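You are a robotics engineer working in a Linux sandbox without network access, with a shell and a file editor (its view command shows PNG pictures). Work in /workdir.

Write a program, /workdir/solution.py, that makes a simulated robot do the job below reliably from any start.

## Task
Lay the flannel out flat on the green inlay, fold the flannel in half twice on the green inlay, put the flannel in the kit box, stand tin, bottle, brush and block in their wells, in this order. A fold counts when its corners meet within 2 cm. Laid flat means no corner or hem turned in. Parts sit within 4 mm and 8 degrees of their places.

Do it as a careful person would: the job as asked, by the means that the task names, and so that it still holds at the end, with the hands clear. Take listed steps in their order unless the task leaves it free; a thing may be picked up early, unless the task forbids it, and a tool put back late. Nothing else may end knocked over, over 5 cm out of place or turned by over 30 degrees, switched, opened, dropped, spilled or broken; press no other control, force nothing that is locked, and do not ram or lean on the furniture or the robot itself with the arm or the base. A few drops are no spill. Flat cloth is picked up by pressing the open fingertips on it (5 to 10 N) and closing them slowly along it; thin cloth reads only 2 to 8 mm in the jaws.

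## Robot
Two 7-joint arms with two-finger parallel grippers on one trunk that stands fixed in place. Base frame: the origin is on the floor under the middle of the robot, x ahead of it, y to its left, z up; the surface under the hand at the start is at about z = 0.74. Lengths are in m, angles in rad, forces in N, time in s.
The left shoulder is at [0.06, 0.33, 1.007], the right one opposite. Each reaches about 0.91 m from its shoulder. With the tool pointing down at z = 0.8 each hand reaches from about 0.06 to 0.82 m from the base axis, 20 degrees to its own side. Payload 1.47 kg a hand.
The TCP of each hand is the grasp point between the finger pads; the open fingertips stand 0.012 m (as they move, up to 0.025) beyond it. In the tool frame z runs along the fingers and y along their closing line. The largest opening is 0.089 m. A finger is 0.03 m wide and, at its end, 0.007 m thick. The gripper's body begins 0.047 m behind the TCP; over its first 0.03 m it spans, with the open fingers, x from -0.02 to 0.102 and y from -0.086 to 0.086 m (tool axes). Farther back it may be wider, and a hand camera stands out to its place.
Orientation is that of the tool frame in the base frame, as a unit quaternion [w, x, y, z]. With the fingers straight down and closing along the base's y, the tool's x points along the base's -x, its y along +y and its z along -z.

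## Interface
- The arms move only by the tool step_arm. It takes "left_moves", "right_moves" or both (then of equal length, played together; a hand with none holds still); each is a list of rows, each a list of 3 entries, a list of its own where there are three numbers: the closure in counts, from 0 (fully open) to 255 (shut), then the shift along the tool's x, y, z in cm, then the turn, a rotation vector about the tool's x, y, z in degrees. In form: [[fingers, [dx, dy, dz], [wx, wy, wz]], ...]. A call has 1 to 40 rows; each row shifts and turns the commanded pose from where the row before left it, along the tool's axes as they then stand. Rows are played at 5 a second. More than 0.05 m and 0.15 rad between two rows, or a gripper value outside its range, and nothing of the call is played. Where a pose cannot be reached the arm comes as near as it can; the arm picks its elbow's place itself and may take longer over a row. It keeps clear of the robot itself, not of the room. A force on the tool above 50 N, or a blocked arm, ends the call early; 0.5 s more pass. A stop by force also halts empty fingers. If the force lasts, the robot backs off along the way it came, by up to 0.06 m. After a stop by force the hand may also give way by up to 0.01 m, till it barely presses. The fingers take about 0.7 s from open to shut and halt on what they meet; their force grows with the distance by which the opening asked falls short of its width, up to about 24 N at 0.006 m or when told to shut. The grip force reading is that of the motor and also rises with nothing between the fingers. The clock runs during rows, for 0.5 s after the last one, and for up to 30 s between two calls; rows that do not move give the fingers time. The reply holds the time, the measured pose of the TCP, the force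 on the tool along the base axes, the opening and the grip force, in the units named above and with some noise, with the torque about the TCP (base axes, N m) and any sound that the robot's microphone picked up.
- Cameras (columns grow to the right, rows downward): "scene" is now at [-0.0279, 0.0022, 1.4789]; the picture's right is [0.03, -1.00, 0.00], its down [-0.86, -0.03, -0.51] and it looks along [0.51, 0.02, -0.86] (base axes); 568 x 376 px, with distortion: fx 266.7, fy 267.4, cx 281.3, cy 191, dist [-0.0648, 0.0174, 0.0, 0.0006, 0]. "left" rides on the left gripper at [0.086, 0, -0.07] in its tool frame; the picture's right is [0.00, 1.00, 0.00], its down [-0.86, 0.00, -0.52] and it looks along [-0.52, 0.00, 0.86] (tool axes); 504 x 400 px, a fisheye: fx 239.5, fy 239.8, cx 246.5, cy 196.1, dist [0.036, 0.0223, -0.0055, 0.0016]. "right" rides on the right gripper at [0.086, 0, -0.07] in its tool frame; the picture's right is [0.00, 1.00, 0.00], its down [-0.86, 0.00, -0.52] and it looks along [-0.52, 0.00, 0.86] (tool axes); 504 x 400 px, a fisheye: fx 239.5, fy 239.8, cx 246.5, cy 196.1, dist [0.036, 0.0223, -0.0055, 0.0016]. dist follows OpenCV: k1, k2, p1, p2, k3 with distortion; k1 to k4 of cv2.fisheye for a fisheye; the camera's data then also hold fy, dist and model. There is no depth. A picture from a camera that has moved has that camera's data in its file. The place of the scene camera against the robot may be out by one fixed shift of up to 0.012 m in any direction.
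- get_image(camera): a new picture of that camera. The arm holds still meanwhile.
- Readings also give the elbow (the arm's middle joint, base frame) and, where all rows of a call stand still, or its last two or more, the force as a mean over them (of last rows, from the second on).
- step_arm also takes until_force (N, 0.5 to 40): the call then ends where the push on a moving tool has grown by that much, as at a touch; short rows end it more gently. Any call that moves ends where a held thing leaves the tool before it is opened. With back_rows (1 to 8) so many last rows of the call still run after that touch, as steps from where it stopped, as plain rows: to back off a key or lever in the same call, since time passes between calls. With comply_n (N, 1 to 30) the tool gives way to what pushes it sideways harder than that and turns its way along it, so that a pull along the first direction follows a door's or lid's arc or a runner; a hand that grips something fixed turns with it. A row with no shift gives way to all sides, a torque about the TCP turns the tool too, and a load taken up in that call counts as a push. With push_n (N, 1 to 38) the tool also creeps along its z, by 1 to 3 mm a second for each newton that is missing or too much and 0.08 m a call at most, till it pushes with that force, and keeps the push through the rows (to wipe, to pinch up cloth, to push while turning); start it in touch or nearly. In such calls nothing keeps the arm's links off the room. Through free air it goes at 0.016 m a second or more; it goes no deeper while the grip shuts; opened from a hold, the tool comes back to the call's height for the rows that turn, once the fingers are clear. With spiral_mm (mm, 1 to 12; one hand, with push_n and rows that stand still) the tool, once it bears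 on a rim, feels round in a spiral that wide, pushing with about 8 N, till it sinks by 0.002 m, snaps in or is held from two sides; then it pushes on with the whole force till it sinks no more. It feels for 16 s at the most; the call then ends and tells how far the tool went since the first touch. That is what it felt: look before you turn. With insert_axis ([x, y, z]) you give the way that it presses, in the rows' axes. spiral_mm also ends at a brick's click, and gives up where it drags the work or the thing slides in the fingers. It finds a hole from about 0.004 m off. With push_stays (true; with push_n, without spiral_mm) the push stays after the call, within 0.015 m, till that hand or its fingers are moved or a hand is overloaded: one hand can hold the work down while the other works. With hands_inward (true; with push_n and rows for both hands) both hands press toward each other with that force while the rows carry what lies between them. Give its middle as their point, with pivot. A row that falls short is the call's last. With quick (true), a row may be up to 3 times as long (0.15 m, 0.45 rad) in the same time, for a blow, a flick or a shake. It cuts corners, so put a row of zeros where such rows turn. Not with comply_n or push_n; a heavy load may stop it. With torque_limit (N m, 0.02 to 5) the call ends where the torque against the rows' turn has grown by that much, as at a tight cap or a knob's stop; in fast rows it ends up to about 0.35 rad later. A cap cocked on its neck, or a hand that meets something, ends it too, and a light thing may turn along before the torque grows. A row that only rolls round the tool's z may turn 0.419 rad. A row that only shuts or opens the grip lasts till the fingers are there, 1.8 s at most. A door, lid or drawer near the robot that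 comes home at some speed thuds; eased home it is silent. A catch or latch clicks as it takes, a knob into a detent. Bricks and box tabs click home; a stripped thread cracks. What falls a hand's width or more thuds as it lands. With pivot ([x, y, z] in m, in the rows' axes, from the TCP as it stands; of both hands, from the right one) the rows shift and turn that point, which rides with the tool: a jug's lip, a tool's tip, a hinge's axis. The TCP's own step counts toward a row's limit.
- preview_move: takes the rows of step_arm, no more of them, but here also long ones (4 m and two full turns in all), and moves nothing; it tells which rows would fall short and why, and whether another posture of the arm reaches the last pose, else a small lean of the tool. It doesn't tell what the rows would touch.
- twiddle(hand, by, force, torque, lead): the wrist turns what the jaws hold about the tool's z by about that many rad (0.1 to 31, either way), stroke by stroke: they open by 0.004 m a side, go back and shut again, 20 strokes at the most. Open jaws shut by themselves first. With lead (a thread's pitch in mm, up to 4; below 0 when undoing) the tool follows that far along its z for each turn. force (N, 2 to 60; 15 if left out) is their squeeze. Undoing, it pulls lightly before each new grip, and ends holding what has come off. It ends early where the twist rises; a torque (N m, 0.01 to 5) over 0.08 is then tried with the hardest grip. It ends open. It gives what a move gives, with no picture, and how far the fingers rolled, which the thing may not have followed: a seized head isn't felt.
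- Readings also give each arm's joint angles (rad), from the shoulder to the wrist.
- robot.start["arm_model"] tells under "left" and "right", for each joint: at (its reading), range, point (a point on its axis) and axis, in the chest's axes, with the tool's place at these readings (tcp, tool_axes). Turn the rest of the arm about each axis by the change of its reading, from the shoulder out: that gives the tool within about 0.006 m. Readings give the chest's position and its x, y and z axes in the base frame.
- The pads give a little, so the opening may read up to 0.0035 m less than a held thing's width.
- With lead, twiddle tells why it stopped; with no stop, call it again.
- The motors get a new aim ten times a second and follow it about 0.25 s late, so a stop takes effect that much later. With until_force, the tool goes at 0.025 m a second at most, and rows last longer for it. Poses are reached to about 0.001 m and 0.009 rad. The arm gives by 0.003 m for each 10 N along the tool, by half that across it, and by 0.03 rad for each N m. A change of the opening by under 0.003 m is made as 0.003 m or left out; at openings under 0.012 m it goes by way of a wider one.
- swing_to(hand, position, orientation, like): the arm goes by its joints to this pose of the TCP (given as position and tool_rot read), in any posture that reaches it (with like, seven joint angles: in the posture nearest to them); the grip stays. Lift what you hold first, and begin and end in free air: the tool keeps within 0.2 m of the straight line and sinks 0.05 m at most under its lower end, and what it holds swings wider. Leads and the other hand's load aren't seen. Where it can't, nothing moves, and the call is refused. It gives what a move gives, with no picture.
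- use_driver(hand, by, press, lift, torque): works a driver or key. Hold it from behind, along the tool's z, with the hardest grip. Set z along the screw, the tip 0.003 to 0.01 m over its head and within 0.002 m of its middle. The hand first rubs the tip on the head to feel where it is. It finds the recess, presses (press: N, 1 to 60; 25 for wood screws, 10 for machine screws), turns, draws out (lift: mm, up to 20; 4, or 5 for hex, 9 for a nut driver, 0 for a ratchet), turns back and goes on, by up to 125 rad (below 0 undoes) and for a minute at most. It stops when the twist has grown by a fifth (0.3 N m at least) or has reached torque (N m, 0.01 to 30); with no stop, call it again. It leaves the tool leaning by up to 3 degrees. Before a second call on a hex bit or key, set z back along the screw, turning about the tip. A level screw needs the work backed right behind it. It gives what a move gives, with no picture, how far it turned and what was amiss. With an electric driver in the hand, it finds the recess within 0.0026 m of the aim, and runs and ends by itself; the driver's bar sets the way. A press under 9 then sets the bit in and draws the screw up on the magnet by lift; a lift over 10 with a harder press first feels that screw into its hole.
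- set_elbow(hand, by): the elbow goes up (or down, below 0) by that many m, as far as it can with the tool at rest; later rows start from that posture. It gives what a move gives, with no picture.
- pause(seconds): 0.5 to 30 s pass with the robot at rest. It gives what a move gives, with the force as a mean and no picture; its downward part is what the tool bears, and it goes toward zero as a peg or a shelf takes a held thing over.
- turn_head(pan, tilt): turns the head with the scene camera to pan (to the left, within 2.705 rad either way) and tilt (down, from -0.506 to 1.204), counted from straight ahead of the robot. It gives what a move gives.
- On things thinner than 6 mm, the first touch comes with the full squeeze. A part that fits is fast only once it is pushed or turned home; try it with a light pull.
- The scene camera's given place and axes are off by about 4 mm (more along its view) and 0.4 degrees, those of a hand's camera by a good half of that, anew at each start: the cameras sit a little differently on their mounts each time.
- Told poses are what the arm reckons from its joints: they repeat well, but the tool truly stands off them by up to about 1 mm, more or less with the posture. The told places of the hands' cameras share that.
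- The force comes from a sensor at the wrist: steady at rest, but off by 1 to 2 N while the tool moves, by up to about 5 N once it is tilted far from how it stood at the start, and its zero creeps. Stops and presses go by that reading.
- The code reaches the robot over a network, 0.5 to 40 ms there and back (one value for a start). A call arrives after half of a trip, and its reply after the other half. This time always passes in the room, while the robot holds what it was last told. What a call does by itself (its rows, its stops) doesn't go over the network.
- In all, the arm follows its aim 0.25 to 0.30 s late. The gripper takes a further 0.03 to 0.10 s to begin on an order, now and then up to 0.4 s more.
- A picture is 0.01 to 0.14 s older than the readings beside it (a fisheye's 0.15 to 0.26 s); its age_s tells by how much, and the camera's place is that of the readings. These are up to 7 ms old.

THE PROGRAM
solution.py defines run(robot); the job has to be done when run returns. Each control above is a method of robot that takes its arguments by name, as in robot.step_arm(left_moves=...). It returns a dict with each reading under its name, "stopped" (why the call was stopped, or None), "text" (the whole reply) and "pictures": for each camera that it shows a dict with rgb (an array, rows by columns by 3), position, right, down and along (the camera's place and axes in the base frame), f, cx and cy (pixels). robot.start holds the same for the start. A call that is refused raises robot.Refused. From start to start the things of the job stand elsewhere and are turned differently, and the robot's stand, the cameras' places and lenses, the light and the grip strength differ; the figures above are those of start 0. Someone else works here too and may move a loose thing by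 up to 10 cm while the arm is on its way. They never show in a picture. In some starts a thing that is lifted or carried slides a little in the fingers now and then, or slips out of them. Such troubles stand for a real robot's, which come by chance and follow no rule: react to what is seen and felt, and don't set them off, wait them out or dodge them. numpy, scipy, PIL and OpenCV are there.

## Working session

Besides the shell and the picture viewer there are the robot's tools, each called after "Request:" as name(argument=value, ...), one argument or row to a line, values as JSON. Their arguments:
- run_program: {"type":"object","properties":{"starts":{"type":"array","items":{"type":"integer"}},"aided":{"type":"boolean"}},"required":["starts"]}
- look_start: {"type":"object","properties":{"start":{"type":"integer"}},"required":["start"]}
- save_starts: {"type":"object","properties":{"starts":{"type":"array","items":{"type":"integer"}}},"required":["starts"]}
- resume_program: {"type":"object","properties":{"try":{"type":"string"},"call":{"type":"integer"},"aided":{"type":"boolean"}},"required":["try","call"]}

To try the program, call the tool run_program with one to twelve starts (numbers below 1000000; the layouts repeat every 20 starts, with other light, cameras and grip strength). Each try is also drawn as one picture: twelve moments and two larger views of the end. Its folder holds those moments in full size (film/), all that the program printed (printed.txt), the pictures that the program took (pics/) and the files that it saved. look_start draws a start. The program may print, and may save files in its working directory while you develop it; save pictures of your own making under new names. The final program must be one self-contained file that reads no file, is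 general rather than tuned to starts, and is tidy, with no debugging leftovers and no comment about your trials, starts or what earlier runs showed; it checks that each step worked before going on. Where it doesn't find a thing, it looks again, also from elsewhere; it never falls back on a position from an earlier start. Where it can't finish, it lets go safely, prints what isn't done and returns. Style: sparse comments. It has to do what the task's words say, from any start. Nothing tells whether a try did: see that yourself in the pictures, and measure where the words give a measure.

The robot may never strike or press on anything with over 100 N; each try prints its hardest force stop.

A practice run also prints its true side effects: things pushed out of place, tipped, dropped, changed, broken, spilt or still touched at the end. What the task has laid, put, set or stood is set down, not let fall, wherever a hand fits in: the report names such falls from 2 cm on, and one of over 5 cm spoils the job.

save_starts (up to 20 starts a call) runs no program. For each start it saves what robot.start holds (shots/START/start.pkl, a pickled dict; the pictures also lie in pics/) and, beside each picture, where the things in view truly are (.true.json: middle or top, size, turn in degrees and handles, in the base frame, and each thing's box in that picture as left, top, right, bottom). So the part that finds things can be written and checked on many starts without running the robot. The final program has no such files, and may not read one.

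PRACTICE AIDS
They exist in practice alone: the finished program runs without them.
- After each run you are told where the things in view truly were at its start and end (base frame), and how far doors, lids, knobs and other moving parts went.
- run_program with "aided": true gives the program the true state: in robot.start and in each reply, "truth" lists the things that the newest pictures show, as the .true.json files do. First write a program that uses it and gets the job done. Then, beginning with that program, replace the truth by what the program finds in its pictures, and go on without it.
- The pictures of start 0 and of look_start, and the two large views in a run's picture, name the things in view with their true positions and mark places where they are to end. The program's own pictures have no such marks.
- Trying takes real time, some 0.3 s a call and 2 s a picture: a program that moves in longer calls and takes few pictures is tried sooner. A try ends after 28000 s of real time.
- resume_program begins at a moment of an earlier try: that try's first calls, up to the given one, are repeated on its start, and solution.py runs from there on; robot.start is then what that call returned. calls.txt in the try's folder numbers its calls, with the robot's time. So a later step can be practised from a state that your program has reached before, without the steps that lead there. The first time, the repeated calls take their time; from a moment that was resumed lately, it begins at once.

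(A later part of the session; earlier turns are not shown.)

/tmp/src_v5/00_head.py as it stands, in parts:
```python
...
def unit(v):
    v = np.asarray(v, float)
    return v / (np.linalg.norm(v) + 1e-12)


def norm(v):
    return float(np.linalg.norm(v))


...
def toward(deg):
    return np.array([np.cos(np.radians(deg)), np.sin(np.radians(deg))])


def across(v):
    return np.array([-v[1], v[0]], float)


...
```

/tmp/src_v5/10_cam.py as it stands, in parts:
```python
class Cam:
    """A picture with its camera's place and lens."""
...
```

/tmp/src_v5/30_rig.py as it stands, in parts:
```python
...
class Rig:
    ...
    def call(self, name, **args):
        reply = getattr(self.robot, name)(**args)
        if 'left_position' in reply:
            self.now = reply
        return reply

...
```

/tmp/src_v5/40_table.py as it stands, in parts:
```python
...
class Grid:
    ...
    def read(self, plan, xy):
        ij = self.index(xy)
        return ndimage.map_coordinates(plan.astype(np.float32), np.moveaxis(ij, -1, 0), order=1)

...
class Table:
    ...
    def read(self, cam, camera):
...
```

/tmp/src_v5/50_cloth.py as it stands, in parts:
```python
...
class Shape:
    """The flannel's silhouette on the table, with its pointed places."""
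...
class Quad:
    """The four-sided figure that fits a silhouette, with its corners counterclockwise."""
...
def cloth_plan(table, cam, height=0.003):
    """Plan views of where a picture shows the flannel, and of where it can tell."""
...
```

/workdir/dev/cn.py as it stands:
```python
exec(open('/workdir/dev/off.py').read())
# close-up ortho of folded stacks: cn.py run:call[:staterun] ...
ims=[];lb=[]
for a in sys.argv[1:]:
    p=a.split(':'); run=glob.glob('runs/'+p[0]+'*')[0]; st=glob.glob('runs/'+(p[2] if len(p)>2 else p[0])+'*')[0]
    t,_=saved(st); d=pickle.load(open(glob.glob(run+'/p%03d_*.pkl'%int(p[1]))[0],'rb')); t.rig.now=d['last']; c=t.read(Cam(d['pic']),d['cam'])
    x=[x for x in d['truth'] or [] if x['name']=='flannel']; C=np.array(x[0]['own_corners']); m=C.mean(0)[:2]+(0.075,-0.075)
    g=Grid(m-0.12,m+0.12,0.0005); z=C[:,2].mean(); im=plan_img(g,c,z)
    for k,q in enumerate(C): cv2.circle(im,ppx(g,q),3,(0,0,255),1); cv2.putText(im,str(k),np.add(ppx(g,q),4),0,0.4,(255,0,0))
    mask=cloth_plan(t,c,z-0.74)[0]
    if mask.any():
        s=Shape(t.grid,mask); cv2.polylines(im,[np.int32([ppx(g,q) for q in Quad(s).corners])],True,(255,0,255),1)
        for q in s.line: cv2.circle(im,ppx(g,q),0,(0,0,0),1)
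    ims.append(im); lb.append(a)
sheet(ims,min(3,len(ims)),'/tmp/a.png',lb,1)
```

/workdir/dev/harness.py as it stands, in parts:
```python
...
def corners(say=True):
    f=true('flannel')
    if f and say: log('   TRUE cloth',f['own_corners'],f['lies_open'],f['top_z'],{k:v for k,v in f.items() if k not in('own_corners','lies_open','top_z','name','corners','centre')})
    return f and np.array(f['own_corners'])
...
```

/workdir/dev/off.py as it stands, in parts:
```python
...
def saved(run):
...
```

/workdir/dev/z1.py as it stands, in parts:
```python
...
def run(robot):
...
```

```bash
cd /workdir; cat > dev/st.py <<'E'
exec(open('/workdir/dev/off.py').read())
# stack silhouettes vs truth: st.py run:call[:staterun] ...
def stat(run,call,st=None,z=0.006):
    t,_=saved(st or run); d=pickle.load(open(glob.glob(run+'/p%03d_*.pkl'%call)[0],'rb')); t.rig.now=d['last']; c=t.read(Cam(d['pic']),d['cam'])
    x=[x for x in d['truth'] or [] if x['name']=='flannel']; C=np.array(x[0]['own_corners'])
    s=Shape(t.grid,cloth_plan(t,c,z)[0]); q=Quad(s); k=int(np.argmax(q.outward@toward(135)))
    n1=across(unit(q.corners[k]-q.corners[(k+1)%4])); n2=across(unit(q.corners[k-1]-q.corners[k]))
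    off=(q.corners[k]-C[:,:2])@np.array([n1,n2]).T
    print(run[5:],call,'spread %.0f'%(1e3*max(norm((a-b)[:2]) for a in C for b in C)),'sides free,fold,spine,hem',np.round(1e3*np.roll(q.sides,-k)).astype(int).tolist(),'gaps',np.round(1e3*np.roll(q.gaps,-k),1).tolist(),'stray %.0f'%(1e3*q.stray),'inside',np.round(1e3*off[np.argsort(-C[:,2])]).astype(int).tolist(),'top',x[0]['top_z'])
if __name__=='__main__':
  for a in sys.argv[1:]:
    p=a.split(':'); stat(glob.glob('runs/'+p[0]+'*')[0],int(p[1]),glob.glob('runs/'+p[2]+'*')[0] if len(p)>2 and p[2] else None,float(p[3]) if len(p)>3 else 0.006)
E
python dev/st.py 060:3:048_start47 060:11:048_start47 060:19:048_start47 061:11:048_start47 061:26:048_start47:0.012 059:23:048_start47 056:10:048_start47
A=""; for r in runs/053_*; do n=$(grep -B1 '^NOTE fold2' $r/log.txt | grep VIEW | head -1 | cut -d' ' -f2); [ -n "$n" ] && A="$A ${r#runs/}:$n"; done; python dev/st.py $A; python dev/cn.py $A
```

```text
060_start47 3 spread 25 sides free,fold,spine,hem [164, 158, 154, 175] gaps [13.6, 2.4, 2.9, 2.0] stray 9 inside [[17, 2], [5, 17], [24, -2], [5, 9]] top 0.767
060_start47 11 spread 18 sides free,fold,spine,hem [159, 161, 157, 170] gaps [7.8, 2.5, 2.7, 2.4] stray 5 inside [[15, -2], [2, 10], [17, -2], [2, 5]] top 0.766
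060_start47 19 spread 17 sides free,fold,spine,hem [157, 161, 158, 166] gaps [5.6, 2.5, 3.4, 1.8] stray 4 inside [[11, -3], [-1, 7], [14, -2], [-1, 4]] top 0.764
061_start47 11 spread 15 sides free,fold,spine,hem [156, 160, 158, 163] gaps [3.3, 2.4, 2.4, 0.7] stray 4 inside [[8, -4], [1, 5], [1, 2], [13, -3]] top 0.762
061_start47 26 spread 16 sides free,fold,spine,hem [166, 150, 157, 121] gaps [2.1, 3.8, 4.1, 5.6] stray 8 inside [[4, 12], [15, 2], [5, 7], [19, 2]] top 0.773
059_start47 23 spread 23 sides free,fold,spine,hem [156, 160, 157, 165] gaps [7.6, 5.1, 1.8, 3.1] stray 7 inside [[11, -4], [12, 0], [-2, 9], [18, -2]] top 0.758
056_start47 10 spread 18 sides free,fold,spine,hem [159, 159, 157, 161] gaps [2.1, 0.6, 2.9, 1.6] stray 2 inside [[5, 1], [9, 4], [17, -3], [-1, 0]] top 0.757
053_start60 127 spread 34 sides free,fold,spine,hem [161, 164, 153, 172] gaps [15.1, 0.9, 9.2, 0.1] stray 13 inside [[16, -2], [22, -2], [26, 1], [-5, 19]] top 0.768
053_start61 114 spread 45 sides free,fold,spine,hem [185, 154, 150, 168] gaps [11.7, 10.8, 0.9, 5.0] stray 9 inside [[1, 26], [24, -3], [-5, 34], [1, 9]] top 0.761
053_start62 143 spread 32 sides free,fold,spine,hem [164, 167, 156, 179] gaps [6.2, 7.7, 3.2, 2.0] stray 7 inside [[-2, 7], [20, 4], [30, 8], [20, 18]] top 0.758
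053_start63 138 spread 15 sides free,fold,spine,hem [158, 158, 155, 158] gaps [3.3, 2.0, 3.0, 0.7] stray 3 inside [[1, 0], [14, 1], [0, 7], [0, 6]] top 0.757
053_start65 181 spread 12 sides free,fold,spine,hem [164, 145, 153, 165] gaps [5.8, 3.5, 0.8, 5.2] stray 5 inside [[0, 8], [-1, 11], [4, 0], [7, 9]] top 0.768
053_start67 164 spread 20 sides free,fold,spine,hem [157, 162, 157, 159] gaps [2.4, 2.3, 4.3, 0.6] stray 4 inside [[3, -1], [1, 7], [18, -3], [1, 2]] top 0.768
053_start68 147 spread 36 sides free,fold,spine,hem [175, 160, 155, 160] gaps [3.9, 5.0, 11.5, 1.9] stray 8 inside [[2, 15], [0, -1], [11, 33], [10, 7]] top 0.765
053_start69 175 spread 52 sides free,fold,spine,hem [180, 157, 150, 185] gaps [23.1, 9.3, 2.2, 7.0] stray 18 inside [[38, -6], [8, 16], [-2, 35], [27, 27]] top 0.773
053_start70 151 spread 33 sides free,fold,spine,hem [171, 158, 155, 173] gaps [7.4, 10.9, 0.8, 3.0] stray 10 inside [[15, 10], [17, 15], [29, 10], [-4, 10]] top 0.757
```

View /tmp/a.png

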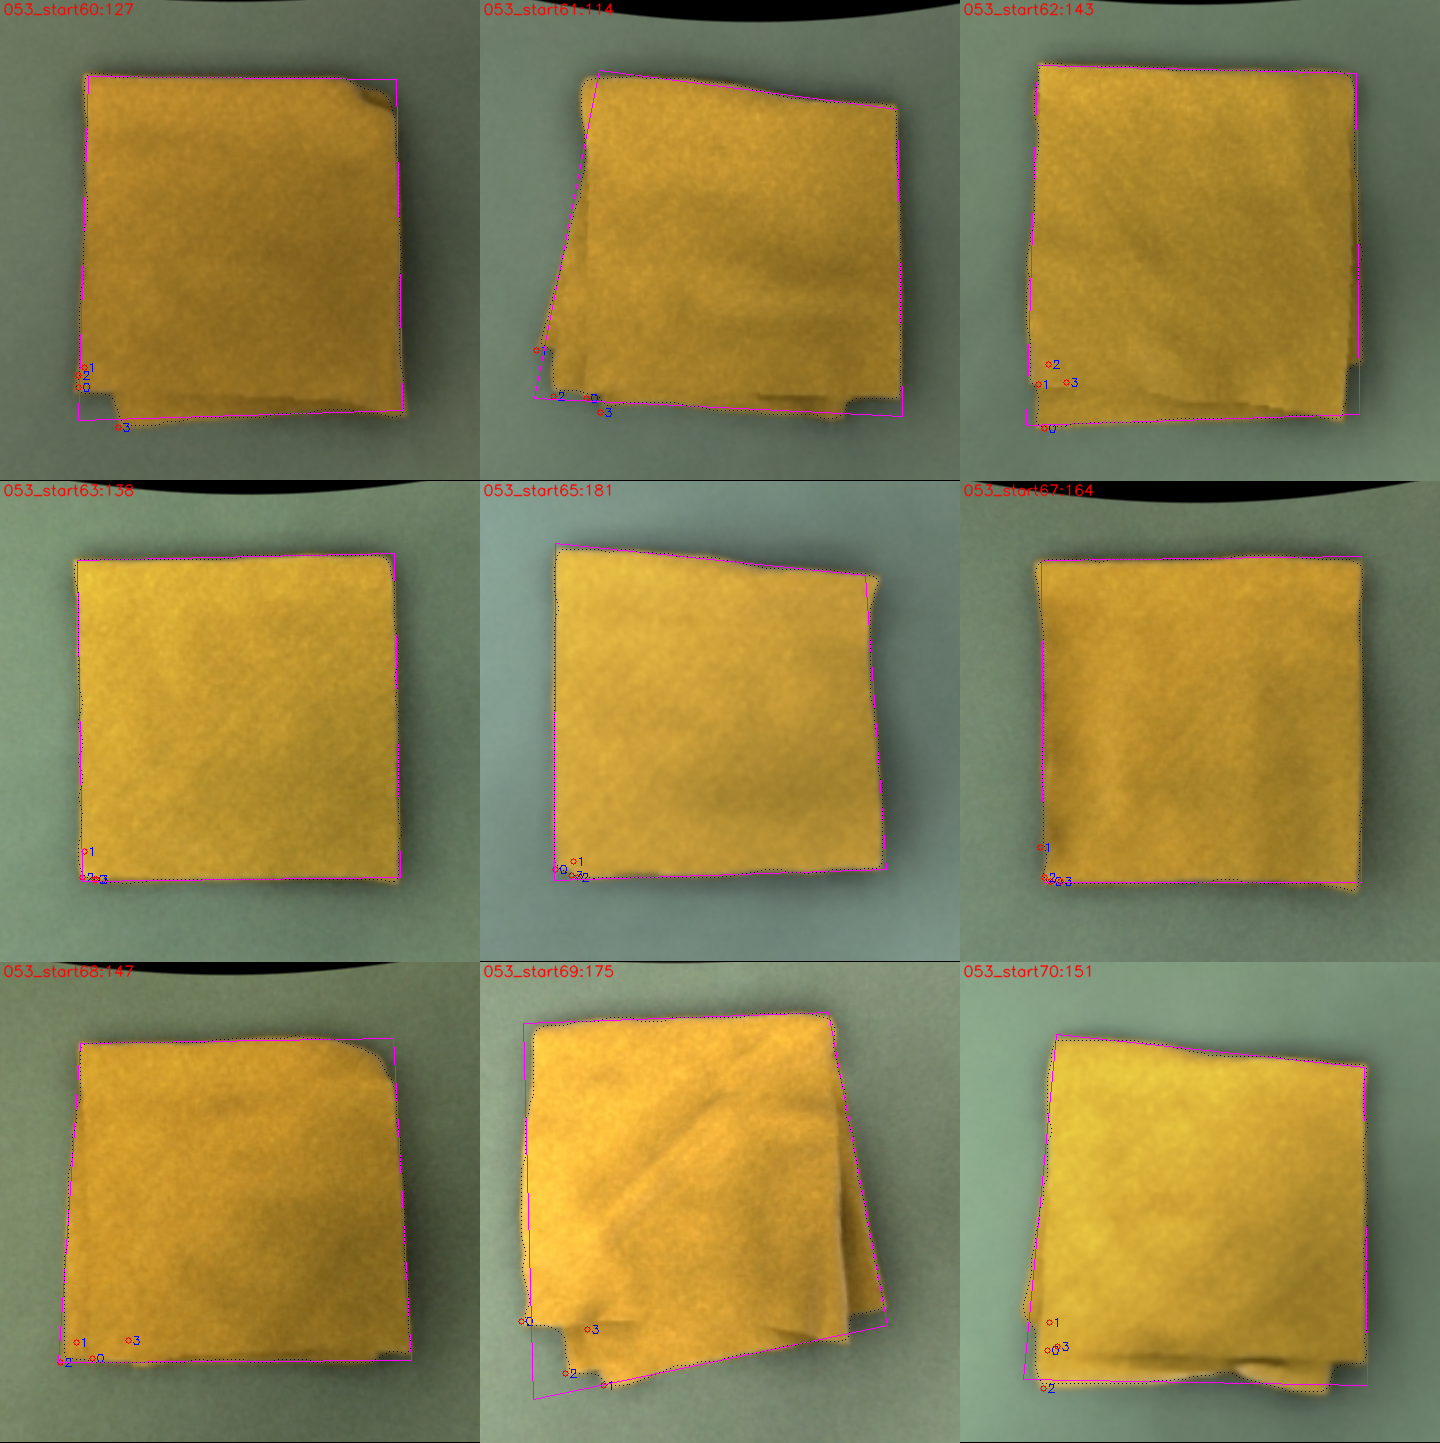

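```bash
cd /workdir; python dev/cn.py 061:26:048_start47 057:$(ls runs/057_start47/p*over.pkl | tail -1 | sed 's/.*p0*\([0-9]*\)_over.pkl/\1/'):048_start47 056:$(ls runs/056_start47/p*over.pkl | tail -1 | sed 's/.*p0*\([0-9]*\)_over.pkl/\1/'):048_start47; cat src/60_box.py; sed -n 1,140p src/72_scene.py
```

```text
def box_distance(points, half):
    d = np.abs(points) - half
    return np.linalg.norm(np.maximum(d, 0), axis=-1) + np.minimum(d.max(-1), 0)


class Box:
    """The kit box. In its own frame the row of wells runs along x and the insert lies toward y."""

    HALF = np.array([0.106, 0.136])
    RIM, INSERT, FLOOR = 0.03, 0.027, 0.008
    BAY, BAY_HALF = np.array([0.0, -0.033]), np.array([0.1, 0.097])
    ROW = 0.097
    WELLS = {'tin': (-0.066, 0.023), 'bottle': (-0.016, 0.012), 'brush': (0.029, 0.018), 'block': (0.075, 0.0135)}

    def __init__(self, mid, yaw, z):
        self.mid, self.yaw, self.z = np.array(mid, float), float(yaw), z
        self.seen = {}

    def world(self, uv):
        return self.mid + np.asarray(uv) @ spin(self.yaw)[:2, :2].T

    def local(self, xy):
        return (np.asarray(xy)[..., :2] - self.mid) @ spin(self.yaw)[:2, :2]

    def well(self, name):
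        return self.world((self.WELLS[name][0], self.ROW))

    def distance(self, points):
        uv, z = self.local(points), points[..., 2:] - self.z
        outer = box_distance(np.concatenate([uv, z], -1), np.r_[self.HALF, self.RIM])
        bay = box_distance(np.concatenate([uv - self.BAY, z - 1 - self.FLOOR], -1), np.r_[self.BAY_HALF, 1])
        return np.maximum(outer, -bay)

    @classmethod
    def search(cls, table, cam):
        """The box in one picture, by its dark insert beside the pale bay; None if it doesn't show."""
        grid = Grid((table.low[0] - 0.1, table.rig.wall), table.high + (0.2, 0.0), 0.004)
        grey = (np.abs(cam.red - 0.15) < 0.2) & (np.abs(cam.blue - 0.1) < 0.17)
        dark = grey & (cam.level < 0.58) & (cam.red + cam.blue > 0.1) & ~cam.hidden
        pale = (cam.red > 0.15) & (cam.red < 0.39) & (cam.blue < -0.12) | (cam.blue < -0.55)
        dark, pale = (grid.warp(cam, image, table.z + cls.INSERT) for image in (dark, pale))
        steps = np.arange(-64, 65) * grid.cell
        offsets = np.stack(np.meshgrid(steps, steps, indexing='ij'), -1)
        best = (0.0, None)
        for yaw in range(0, 360, 4):
            uv = offsets @ spin(yaw)[:2, :2]
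            insert = box_distance(uv, (0.1, 0.033))
            bay = box_distance(uv + (0, 0.13), (0.09, 0.08)) < 0
            ring = (insert > 0.004) & (insert < 0.016)
            kernel = (insert < 0) / np.sum(insert < 0) - ring / ring.sum()
            score = cv2.filter2D(dark, -1, kernel, borderType=cv2.BORDER_CONSTANT)
            score += 0.4 * cv2.filter2D(pale, -1, bay / bay.sum(), borderType=cv2.BORDER_CONSTANT)
            if score.max() > best[0]:
                row = grid.world(np.unravel_index(np.argmax(score), score.shape))
                best = (score.max(), cls(row - cls.ROW * toward(yaw + 90), yaw, table.z))
        return best[1] if best[0] > 0.8 else None

    def edges(self):
        """Points and outward normals, in the box's frame, of each well's mouth and of the insert's outline."""
        def rectangle(mid, half, n):
            sides = [(toward(a), across(toward(a))) for a in (0, 90, 180, 270)]
            points = [mid + out * half + s * run * half for out, run in sides for s in np.linspace(-0.75, 0.75, n)]
            return np.array(points), np.repeat([out for out, _ in sides], n, 0)

        rays = np.array([toward(a) for a in range(0, 360, 10)])
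        edges = {name: ((u, self.ROW) + radius * rays, rays) for name, (u, radius) in self.WELLS.items()}
        u, half = self.WELLS['block']
        edges['block'] = rectangle(np.array([u, self.ROW]), half, 9)
        edges['insert'] = rectangle(np.array([0, self.ROW]), np.array([0.1, 0.033]), 16)
        return edges

    def refine(self, cam, empty):
        """Fit the box to the edges of its insert and of the empty wells; tells whether the fit is good."""
        light = cv2.GaussianBlur(cam.rgb.mean(-1), (0, 0), 0.6)
        edges = {name: edge for name, edge in self.edges().items() if name == 'insert' or name in empty}
        names = np.concatenate([[name] * len(points) for name, (points, _) in edges.items()])
        points, normals = (np.vstack(part) for part in zip(*edges.values()))
        outline = names == 'insert'
        swing = np.sum(normals * ((points - (0, self.ROW)) @ [[0, 1], [-1, 0]]), 1)
        rates = np.c_[normals, swing, outline, ~outline]  # per shift, turn, and blur of the two kinds of edge
        damping = np.diag([0.01, 0.01, 1e-5, 1.0, 1.0])
        for reach, outline_weight in ((0.009, 1.0), (0.005, 1.0), (0.003, 0.3), (0.0025, 0.15)):
            steps = np.arange(-reach, reach + 1e-6, 0.00025)
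            lines = self.world(points[:, None] + steps[:, None] * normals[:, None])
            lines = np.dstack([lines, np.full(lines.shape[:2], self.z + self.INSERT)])
            profile = cam.sample(light, lines)
            slope = ndimage.gaussian_filter1d(profile, 2.0, axis=1, order=1, mode='nearest') / 0.25
            slope /= profile.min(1, keepdims=True) + 10
            peak = slope.argmax(1)
            inner = lines[np.arange(len(peak)), np.maximum(peak - 8, 0)]
            found = (slope.max(1) > np.where(outline, 0.15, 0.04)) & (peak > 1) & (peak < len(steps) - 2)
            found &= (cam.sample(cam.level, inner) < 0.7) & (cam.sample(cam.hidden, lines, 1.0).max(1) == 0)
            found &= outline | (cam.sample(cam.level, lines[:, -1]) < 0.6)
            hides_face = (normals[:, 1] < -0.9) & (self.local(cam.pos)[1] < 0.05)
            found &= ~(outline & hides_face)
            if found.sum() < 20:
                return False
            weight = np.where(outline, outline_weight, 1.0) * found
            shift = np.zeros(5)
            for _ in range(8):
                w = weight / np.hypot(1, (steps[peak] - rates @ shift) / (0.2 * reach)) ** 2
                shift = np.linalg.solve((rates.T * w) @ rates + damping, (rates.T * w) @ steps[peak])
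            row = self.world(shift[:2] + (0, self.ROW))
            self.yaw += np.degrees(shift[2])
            self.mid = row - self.ROW * toward(self.yaw + 90)
        good = found & (np.abs(steps[peak] - rates @ shift) < np.where(outline, 0.0015, 0.0007))
        self.seen = {name: good[names == name].mean() for name in edges}
        return max(self.seen.values()) > (0.45 if empty else 0.3) and self.seen['insert'] > 0.2


class Scene:
    """What is known of the box and the four things, kept up by the right hand's camera."""

    LOOKOUTS = [(-0.02, -0.36, 0.42, 0), (0.12, -0.2, 0.32, 30), (0.1, -0.46, 0.32, 0), (-0.12, -0.2, 0.34, 60),
                (0.02, 0.0, 0.34, 30), (-0.1, -0.45, 0.34, 90), (0.05, 0.12, 0.3, 60), (0.2, -0.34, 0.26, 0)]

    def __init__(self, table):
        self.table, self.rig = table, table.rig
        self.box = None
        self.things = {}
        self.stowed = []

    def survey(self, wanted=()):
        """Look over the table, from more and more places until the box and the wanted things show."""
        cams, box, things = [], None, {}
        for dx, dy, height, heading in self.LOOKOUTS:
            cam = self.table.view('right', self.table.mid + (dx, dy), height, heading)
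            if cam is None:
                continue
            cams.append(cam)
            box = box or self.spot_box(cam)
            if len(cams) < 3:
                continue
            for kind in KINDS:
                if kind.name not in things and kind.name not in self.stowed:
                    thing = locate(self.table, cams, kind)
                    if thing:
                        things[kind.name] = thing
            if box and all(name in things for name in wanted):
                break
        if box is None:
            raise Trouble('the kit box is not to be seen')
        self.box, self.things = box, things

    def find_box(self):
        """Check from above that the box stands where it stood, else look for it anew."""
        self.table.park('left')
        cam = self.table.view('right', self.box.mid, 0.3, self.rig.azimuth('right', self.box.mid))
        box = cam and self.spot_box(cam)
        if box and norm(box.mid - self.box.mid) < 0.01:
            self.box = box
        else:
            self.survey()

    def box_moved(self):
        """Whether the hands' cameras, from where they are, show the box in a new place."""
        box = next(filter(None, (self.spot_box(self.table.look(hand)) for hand in HANDS[::-1])), self.box)
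        moved = norm(box.mid - self.box.mid) > 0.012
        if moved:
            self.box = box
        return moved

    def spot_box(self, cam):
        box = Box.search(self.table, cam)
        return box if box and box.refine(cam, self.empty_wells()) else None

    def empty_wells(self):
        return [name for name in Box.WELLS if name not in self.stowed]

    def around(self, xy):
        """Close pictures of a place from three sides."""
        cams = []
        azimuth = self.rig.azimuth('right', xy)
        offsets = [-115, 0, 115]
        if wrap(aim_of(self.rig.axes('right'))[0] - azimuth) > 0:
            offsets.reverse()
        for offset in offsets:
            heading = azimuth + offset
            p = at(xy + 0.025 * toward(heading), self.table.z + 0.125)
            try:
                pose = self.rig.reach('right', lambda R: p, heading)
            except Unreachable:
                continue
            if self.rig.fly({'right': [(*pose, 0.0887)]}):
                cams.append(self.table.look('right'))
        return cams

    def inspect(self, kind):
        """A thing's pose from close by."""
        for _ in range(4):
            known = self.things.get(kind.name)
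            if known:
                thing = locate(self.table, self.around(known.mid[:2]), kind, known.mid)
                if thing:
                    self.things[kind.name] = thing
                    if norm(thing.mid - known.mid) < 0.03:
                        return thing
                    continue
            self.survey([kind.name])
        raise Trouble('the %s is not to be found' % kind.name)

    def study_box(self, *wells):
        """Fit the box from close pictures around some of its wells, and give the pictures."""
        for _ in range(3):
            spot = np.mean([self.box.well(name) for name in wells], 0)
            cams = self.around(spot)
            fits = [Box(self.box.mid, self.box.yaw, self.box.z) for _ in cams]
            fits = [box for box, cam in zip(fits, cams) if box.refine(cam, self.empty_wells())]
            if len(fits) >= 2 and np.ptp([box.well(wells[-1]) for box in fits], axis=0).max() < 0.005:
                self.box = Box(np.mean([box.mid for box in fits], 0), np.mean([box.yaw for box in fits]), self.box.z)
                return cams
            if fits and not self.empty_wells():
                return cams
            self.survey()
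        raise Trouble('the wells are not to be seen')

    def seat(self, kind, yaw=0.0):
        """A thing's pose when it stands in its well."""
        z = self.table.z + Box.FLOOR + kind.length / 2
        return Thing(kind, at(self.box.well(kind.name), z), spin(self.box.yaw + yaw))

    def in_well(self, thing):
        off = thing.mid - self.seat(thing.kind).mid
        return thing.match > 0.45 and norm(off[:2]) < 0.008 and abs(off[2]) < 0.007 and thing.tilt < 9

    def is_seated(self, kind, cams):
        seat = self.seat(kind.sunk(Box.INSERT - Box.FLOOR))
        return self.in_well(seat.fitted([Peep(cam, seat.kind, seat.mid, 0.002) for cam in cams], 10, 0.1))

    def distance(self, points, skip=None):
        """From points to the box and to the things that stand about."""
        things = [thing for name, thing in self.things.items() if name != skip]
        things += [self.seat(kind) for kind in KINDS if kind.name in self.stowed]
        return np.min([solid.distance(points) for solid in [self.box, *things]], 0)

    def clearance(self, hand, q, opening, skip=None, held=None):
        """The least gap from an arm, and from what it holds, to the things on the table and to the table."""
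        p, R = self.rig.chain[hand].frames(q)[:2]
        points, radii = (part[2:] for part in self.rig.balls(hand, q, opening))
        gap = np.min(points[:, 2] - radii) - self.table.z
        fingers = finger_balls(opening)
        fine = np.vstack([fingers, [(0.102, y, -0.047, 0.002) for y in (-0.025, 0.025)]])
        if held:
            skin = held.kind.skin @ held.axes.T + held.mid
            fine = np.vstack([fine, np.c_[skin, np.zeros(len(skin))]])
            gap = min(gap, np.min((p + skin @ R.T)[:, 2]) - self.table.z)
        points, radii = np.vstack([points, p + fine[:, :3] @ R.T]), np.r_[radii, fine[:, 3]]
        return min(gap, np.min(self.distance(points, skip) - radii))
```

View /tmp/a.png

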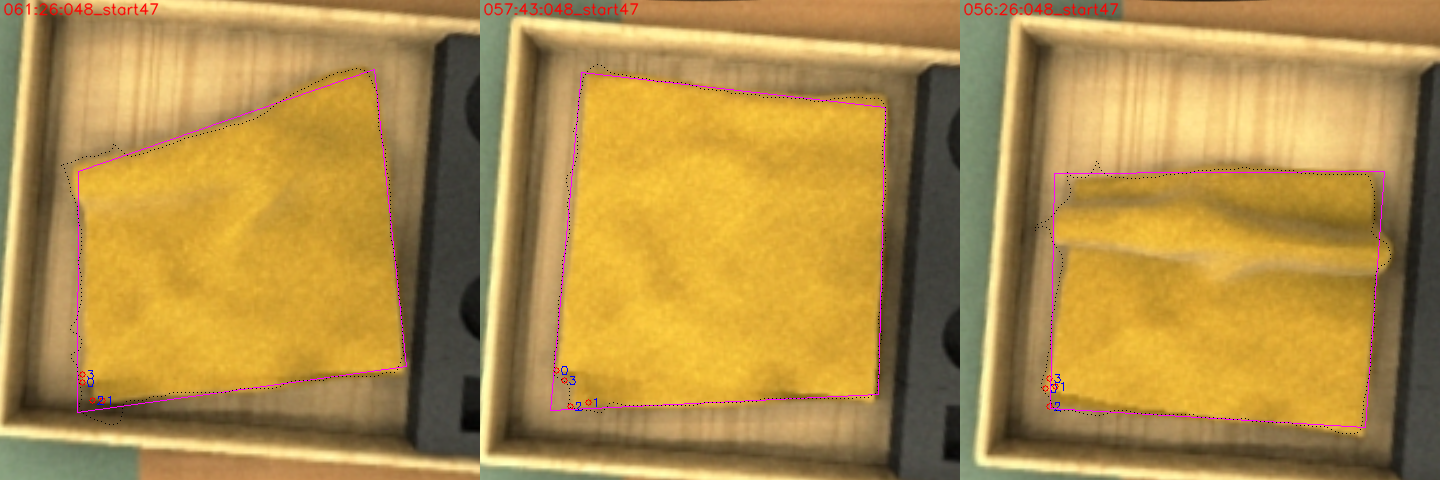

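```bash
cd /workdir; sed -n '14,40p' runs/061_start47/log.txt | cut -c1-260; echo; grep -A14 'C pinched' runs/057_start47/log.txt | tail -14 | cut -c1-240; python dev/pv.py '057_*' 3 0.8 down loose; cp /tmp/a.png /tmp/b.png
```

```text
# 10 step_arm  t=240.8 (3)   l [0.392, 0.1508, 0.9155] F[-0.1, 0.0, 0.0] w0.0399/0.1
# 11 get_image left t=None (1)  
C after xy 15 [[385, 228, 10], [378, 218, 9], [378, 221, 3], [390, 227, 2]] top 0.762 
# 12 step_arm  t=243.3 (4)   l [0.4909, 0.212, 0.8642] F[-0.1, -0.1, 0.1] w0.0624/0.1 r [0.4958, 0.0958, 0.8621] F[-0.4, -0.5, -0.1] w0.0619/0.1
# 13 get_image left t=None (1)  
# 14 get_image right t=None (1)  
# 15 step_arm  t=245.0 (4)   l [0.4906, 0.212, 0.7689] F[0.0, -0.1, -0.2] w0.0624/0.0 r [0.4963, 0.0965, 0.7696] F[-0.1, -0.6, 0.0] w0.0619/0.0
# 16 step_arm  t=247.3 (26)   l [0.493, 0.2104, 0.7704] F[-1.0, -0.3, 10.1] w0.0239/2.1 r [0.4994, 0.1009, 0.7703] F[-0.5, -0.6, 10.0] w0.0244/2.1
# 17 step_arm  t=248.2 (7)   l [0.491, 0.2115, 0.7724] F[0.0, 0.1, 0.2] w0.0231/0.0 r [0.4972, 0.0986, 0.7713] F[0.3, -0.3, 2.3] w0.0235/0.5
   SHORT {'left': 0.006, 'right': 0.008} ["left joints allow a turn about the tool's z of: [5.585, -1.745]", "right joints allow a turn about the tool's z of: [1.396, -5.934]"] [0.117, 0.265, 0.089, 2.368, 0.49, 0.496, 1.391] [0.422, 0.668, 0.34, 1.805, -0.002
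# 18 step_arm  t=254.8 (91)   l [0.4906, 0.2117, 0.8022] F[0.1, 0.0, 0.0] w0.0063/9.7 r [0.4968, 0.0983, 0.8005] F[-0.7, -0.7, -0.3] w0.004/21.2
# 19 step_arm  t=258.8 (57)   l [0.2922, -0.0829, 0.9383] F[0.2, 0.2, 0.0] w0.0063/9.3 r [0.2829, -0.1945, 0.9371] F[0.1, -0.6, 0.1] w0.004/20.6
# 20 get_image right t=None (2)  
# 21 step_arm  t=268.5 (135)   l [0.4018, -0.0925, 0.784] F[-0.5, -0.1, 3.4] w0.0063/9.6 r [0.3928, -0.2025, 0.7824] F[-0.7, -0.5, 0.3] w0.004/20.8
# 22 step_arm  t=271.8 (42)   l [0.4397, -0.1006, 0.7664] F[-1.1, 0.7, 5.9] w0.0817/2.2 r [0.4315, -0.2019, 0.7668] F[-1.1, -0.8, 4.5] w0.0808/1.5
# 23 step_arm  t=272.9 (6)   l [0.4389, -0.0993, 0.8436] F[-0.1, 0.1, -0.1] w0.0804/0.0 r [0.4309, -0.2019, 0.8449] F[-0.2, -0.6, -0.5] w0.08/0.0
# 24 step_arm  t=275.2 (5)   l [0.3992, 0.4602, 0.9905] F[0.1, -0.1, 0.1] w0.0407/0.0
# 25 step_arm  t=277.6 (4)   r [0.3294, -0.1474, 0.9562] F[-0.6, -0.8, -0.4] w0.0407/0.0
# 26 get_image right t=None (2)  
C box xy 16 [[325, -74, 14], [316, -84, 15], [316, -79, 11], [329, -74, 8]] top 0.773 

along [-38.0, -35.0, -33.0, -29.0]
# 34 step_arm  t=246.3 (55)   l [0.2929, -0.0825, 0.9383] F[0.1, 0.0, 0.0] w0.0063/9.9 r [0.2828, -0.1931, 0.9382] F[-0.3, -1.3, -0.3] w0.0036/20.9
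# 35 get_image right t=None (2)  
# 36 step_arm  t=256.7 (123)   l [0.4011, -0.0911, 0.7821] F[0.2, 0.2, 0.2] w0.0063/10.3 r [0.3926, -0.203, 0.7838] F[-1.8, -0.2, 6.3] w0.0036/20.6
# 37 get_image left t=None (2)  
C down xy 21 [[327, -65, 13], [314, -81, 16], [312, -72, 13], [325, -69, 9]] top 0.783 [0.0063, 0.0036]
# 38 step_arm  t=260.1 (38)   l [0.4393, -0.0985, 0.7675] F[-0.3, 0.3, 1.0] w0.08/0.2 r [0.4306, -0.2028, 0.77] F[-0.4, -1.3, 1.1] w0.0804/0.0
# 39 get_image left t=None (2)  
C loose xy 23 [[346, -69, 14], [330, -85, 16], [328, -76, 12], [341, -73, 9]] top 0.766 [0.08, 0.0804]
# 40 step_arm  t=261.0 (8)   l [0.4381, -0.098, 0.8472] F[0.1, 0.1, -0.5] w0.08/0.1 r [0.4295, -0.2036, 0.8494] F[-0.2, -1.3, -0.7] w0.0804/0.0
INTO_BOX 40 
# 41 step_arm  t=263.4 (4)   l [0.4006, 0.4597, 0.9915] F[0.0, 0.1, 0.2] w0.0403/0.0
# 42 step_arm  t=265.7 (4)   r [0.33, -0.1469, 0.9566] F[-0.3, -1.2, -0.1] w0.0403/0.1
# 43 get_image right t=None (2)  
```

View /workdir/runs/061_start47/film.png

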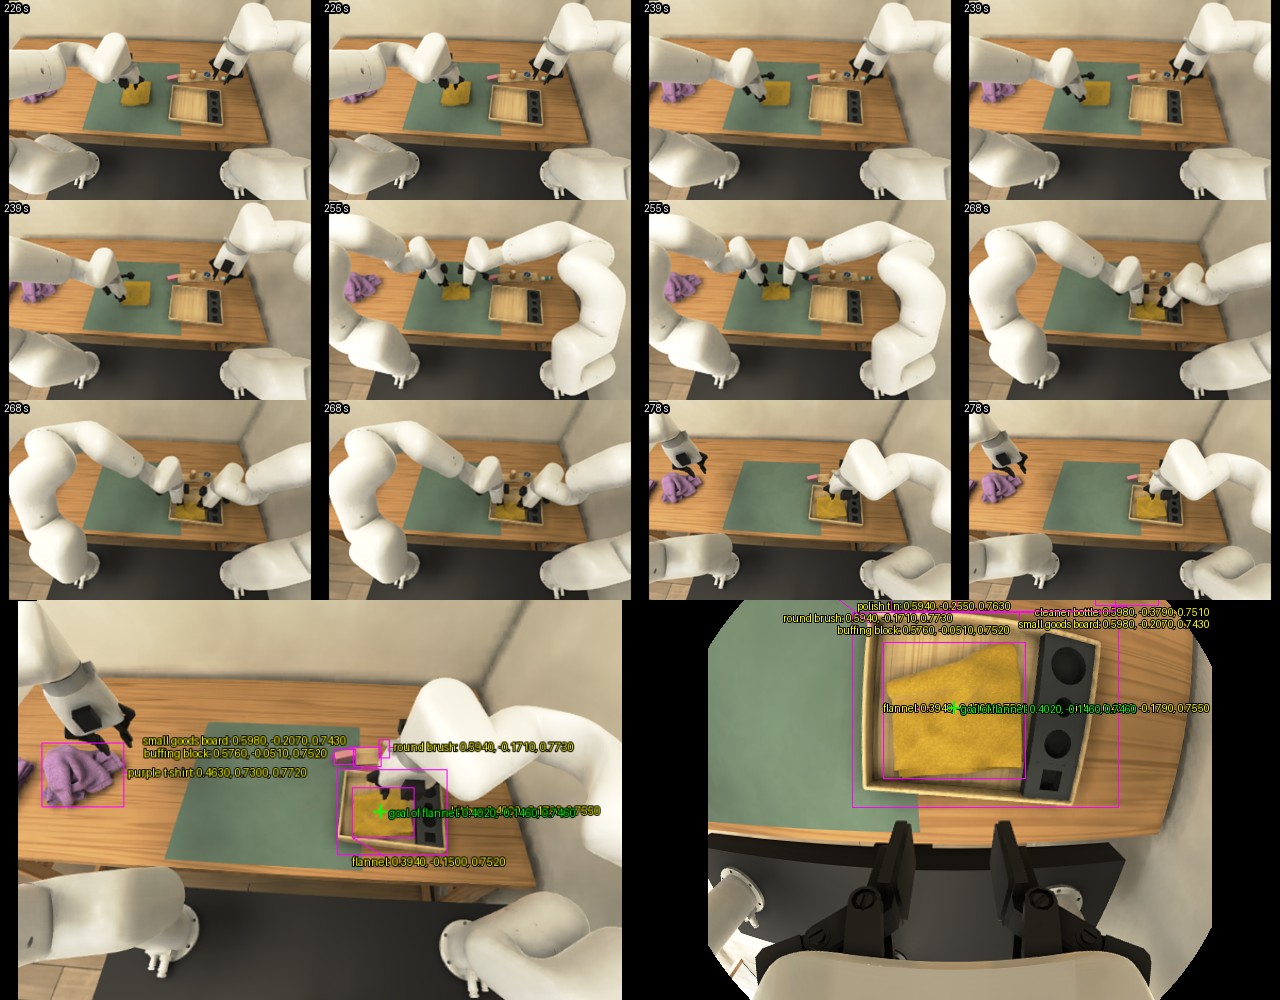

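```bash
cd /workdir; for r in runs/048_* runs/053_*; do grep -B1 '^FOLDED 1' $r/log.txt | grep VIEW | head -1 | sed "s#^#${r#runs/} #" | cut -c1-150; done; A=""; for r in runs/053_*; do n=$(grep -B1 '^FOLDED 1' $r/log.txt | grep VIEW | head -1 | cut -d' ' -f2); [ -n "$n" ] && A="$A ${r##*start}:$n"; done; echo $A; cat dev/s.py; sed -n '1,40p' runs/058_start47/log.txt | grep '^#' | cut -c1-170
```

```text
048_start41 VIEW 122 area 0.52 sides [157, 312, 157, 316] diag [350, 352] blunt 3 stray 2 | open 0.51 d [316, 4, 315, 6, 318, 313] 
048_start46 VIEW 161 area 0.50 sides [153, 314, 153, 323] diag [352, 355] blunt 13 stray 12 | open 0.49 d [315, 15, 312, 6, 309, 318] 
048_start47 VIEW 103 area 0.52 sides [319, 157, 315, 157] diag [355, 352] blunt 3 stray 3 | open 0.51 d [6, 313, 4, 314, 318, 309] 
048_start54 VIEW 115 area 0.52 sides [310, 158, 321, 155] diag [355, 350] blunt 7 stray 4 | open 0.51 d [9, 315, 10, 315, 322, 308] 
048_start57 VIEW 102 area 0.52 sides [316, 157, 318, 159] diag [358, 351] blunt 4 stray 2 | open 0.51 d [312, 4, 314, 10, 316, 310] 
048_start58 VIEW 168 area 0.52 sides [157, 318, 158, 316] diag [352, 356] blunt 3 stray 3 | open 0.51 d [7, 314, 4, 315, 316, 313] 
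053_start60 VIEW 114 area 0.51 sides [314, 156, 316, 157] diag [355, 348] blunt 10 stray 7 | open 0.51 d [316, 7, 315, 9, 312, 318] 
053_start61 VIEW 101 area 0.51 sides [157, 308, 157, 316] diag [348, 351] blunt 5 stray 3 | open 0.5 d [315, 7, 315, 6, 319, 310] 
053_start62 VIEW 130 area 0.52 sides [155, 312, 156, 321] diag [353, 352] blunt 4 stray 4 | open 0.5 d [9, 313, 10, 316, 322, 307] 
053_start63 VIEW 125 area 0.51 sides [309, 156, 315, 156] diag [349, 349] blunt 5 stray 3 | open 0.5 d [10, 314, 8, 313, 321, 306] 
053_start65 VIEW 168 area 0.51 sides [318, 159, 315, 154] diag [351, 356] blunt 12 stray 11 | open 0.5 d [318, 4, 316, 5, 320, 313] 
053_start67 VIEW 151 area 0.51 sides [154, 312, 159, 318] diag [350, 353] blunt 10 stray 6 | open 0.5 d [11, 312, 9, 313, 319, 306] 
053_start68 VIEW 132 area 0.51 sides [310, 152, 315, 157] diag [354, 344] blunt 5 stray 3 | open 0.5 d [314, 24, 305, 20, 315, 304] 
053_start69 VIEW 162 area 0.51 sides [312, 159, 306, 153] diag [343, 349] blunt 3 stray 8 | open 0.5 d [11, 311, 29, 304, 305, 309] 
053_start70 VIEW 138 area 0.53 sides [321, 158, 318, 159] diag [355, 358] blunt 8 stray 6 | open 0.5 d [310, 10, 315, 7, 319, 305] 
60:114 61:101 62:130 63:125 65:168 67:151 68:132 69:162 70:138
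exec(open('/workdir/dev/off.py').read())
# ortho views centred on the cloth: s.py run half cell cols start:call,call ...
r=sys.argv[1]; half=float(sys.argv[2]); cell=float(sys.argv[3]); cols=int(sys.argv[4]); ims=[];lb=[]
for a in sys.argv[5:]:
    n,cs=a.split(':')
    for c in cs.split(','):
        d=pickle.load(open(glob.glob('runs/%s_start%s/p%03d_*.pkl'%(r,n,int(c)))[0],'rb')); x=[x for x in d['truth'] if x['name']=='flannel'][0]
        g=np.array(x['centre'][:2]); grid=Grid(g-half,g+half,cell); i=plan_img(grid,Cam(d['pic']),x['centre'][2])
        i=np.clip((i.astype(float)-50)*1.4,0,255).astype(np.uint8)
        for k,p in enumerate(x['own_corners']): cv2.circle(i,ppx(grid,p),3,(0,0,255),1); cv2.putText(i,str(k),np.add(ppx(grid,p),4),0,0.45,(255,0,0))
        ims.append(i); lb.append('%s/%s'%(n,c))
sheet(ims,cols,'/tmp/a.png',lb,1)
# 1 step_arm  t=192.1 (2)   r [0.3996, -0.2401, 0.9901] F[-0.5, -0.5, 0.0] w0.0403/0.1
# 2 step_arm  t=193.2 (2)   l [0.3976, 0.2002, 1.0761] F[-0.1, 0.0, -0.1] w0.0399/0.0
# 3 get_image left t=None (2)  
# 4 step_arm  t=196.1 (7)   l [0.4406, 0.2543, 0.8612] F[0.0, -0.1, -0.1] w0.0615/0.1 r [0.4873, 0.1535, 0.8637] F[-0.4, -0.6, -0.1] w0.0615/0.1
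# 5 get_image left t=None (2)  
# 6 get_image right t=None (2)  
# 7 step_arm  t=197.8 (6)   l [0.4403, 0.2553, 0.766] F[-0.2, 0.2, 0.0] w0.0615/0.1 r [0.4876, 0.1518, 0.7665] F[-0.3, -0.2, -0.5] w0.0615/0.1
# 8 step_arm  t=206.5 (79)   l [0.4416, 0.2549, 0.7684] F[-2.1, -0.1, 9.4] w0.0032/2.4 r [0.4889, 0.1552, 0.7695] F[-0.4, -1.4, 10.9] w0.0036/7.9
# 9 get_image left t=None (3)  
# 10 step_arm  t=207.6 (15)   l [0.4401, 0.2551, 0.804] F[0.0, 0.1, -0.3] w0.0032/2.1 r [0.4867, 0.1531, 0.801] F[-0.6, -0.7, -0.2] w0.0032/7.1
# 11 get_image left t=None (2)  
# 12 get_image right t=None (2)  
# 13 step_arm  t=211.5 (43)   l [0.2801, 0.206, 0.9295] F[-0.1, 0.0, 0.0] w0.0032/2.4 r [0.2806, 0.0935, 0.9289] F[-0.5, -0.7, -0.4] w0.0032/7.2
# 14 step_arm  t=215.1 (44)   l [0.5333, 0.2063, 0.7712] F[0.1, -0.3, 0.3] w0.0032/2.4 r [0.5338, 0.0927, 0.7733] F[-0.3, -0.9, -0.2] w0.0032/7.5
# 15 step_arm  t=217.1 (14)   l [0.5528, 0.2057, 0.8719] F[0.0, 0.2, -0.1] w0.0225/0.0 r [0.5534, 0.0937, 0.8726] F[-1.1, -0.6, -0.6] w0.0225/0.0
# 16 get_image left t=None (2)  
# 17 step_arm  t=218.8 (4)   l [0.521, 0.208, 0.8317] F[0.1, 0.0, 0.2] w0.0/16.3 r [0.5216, 0.0919, 0.8324] F[-0.8, -0.4, 0.2] w0.0/17.8
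# 18 step_arm  t=221.1 (9)   l [0.5521, 0.2085, 0.7751] F[-0.2, 0.1, 0.0] w0.0/16.6 r [0.5522, 0.0919, 0.7755] F[-0.7, -0.8, -0.4] w0.0/17.5
# 19 step_arm  t=222.2 (5)   l [0.552, 0.2086, 0.8452] F[0.0, 0.0, 0.2] w0.0/15.8 r [0.5519, 0.0918, 0.8463] F[-0.4, -0.9, 0.2] w0.0/17.2
# 20 step_arm  t=224.1 (4)   r [0.4012, -0.2398, 0.9898] F[-0.3, -0.7, 0.0] w0.0403/0.0
# 21 step_arm  t=226.5 (4)   l [0.3924, 0.1497, 0.9158] F[0.0, 0.1, -0.1] w0.0399/0.1
# 22 get_image left t=None (1)  
```

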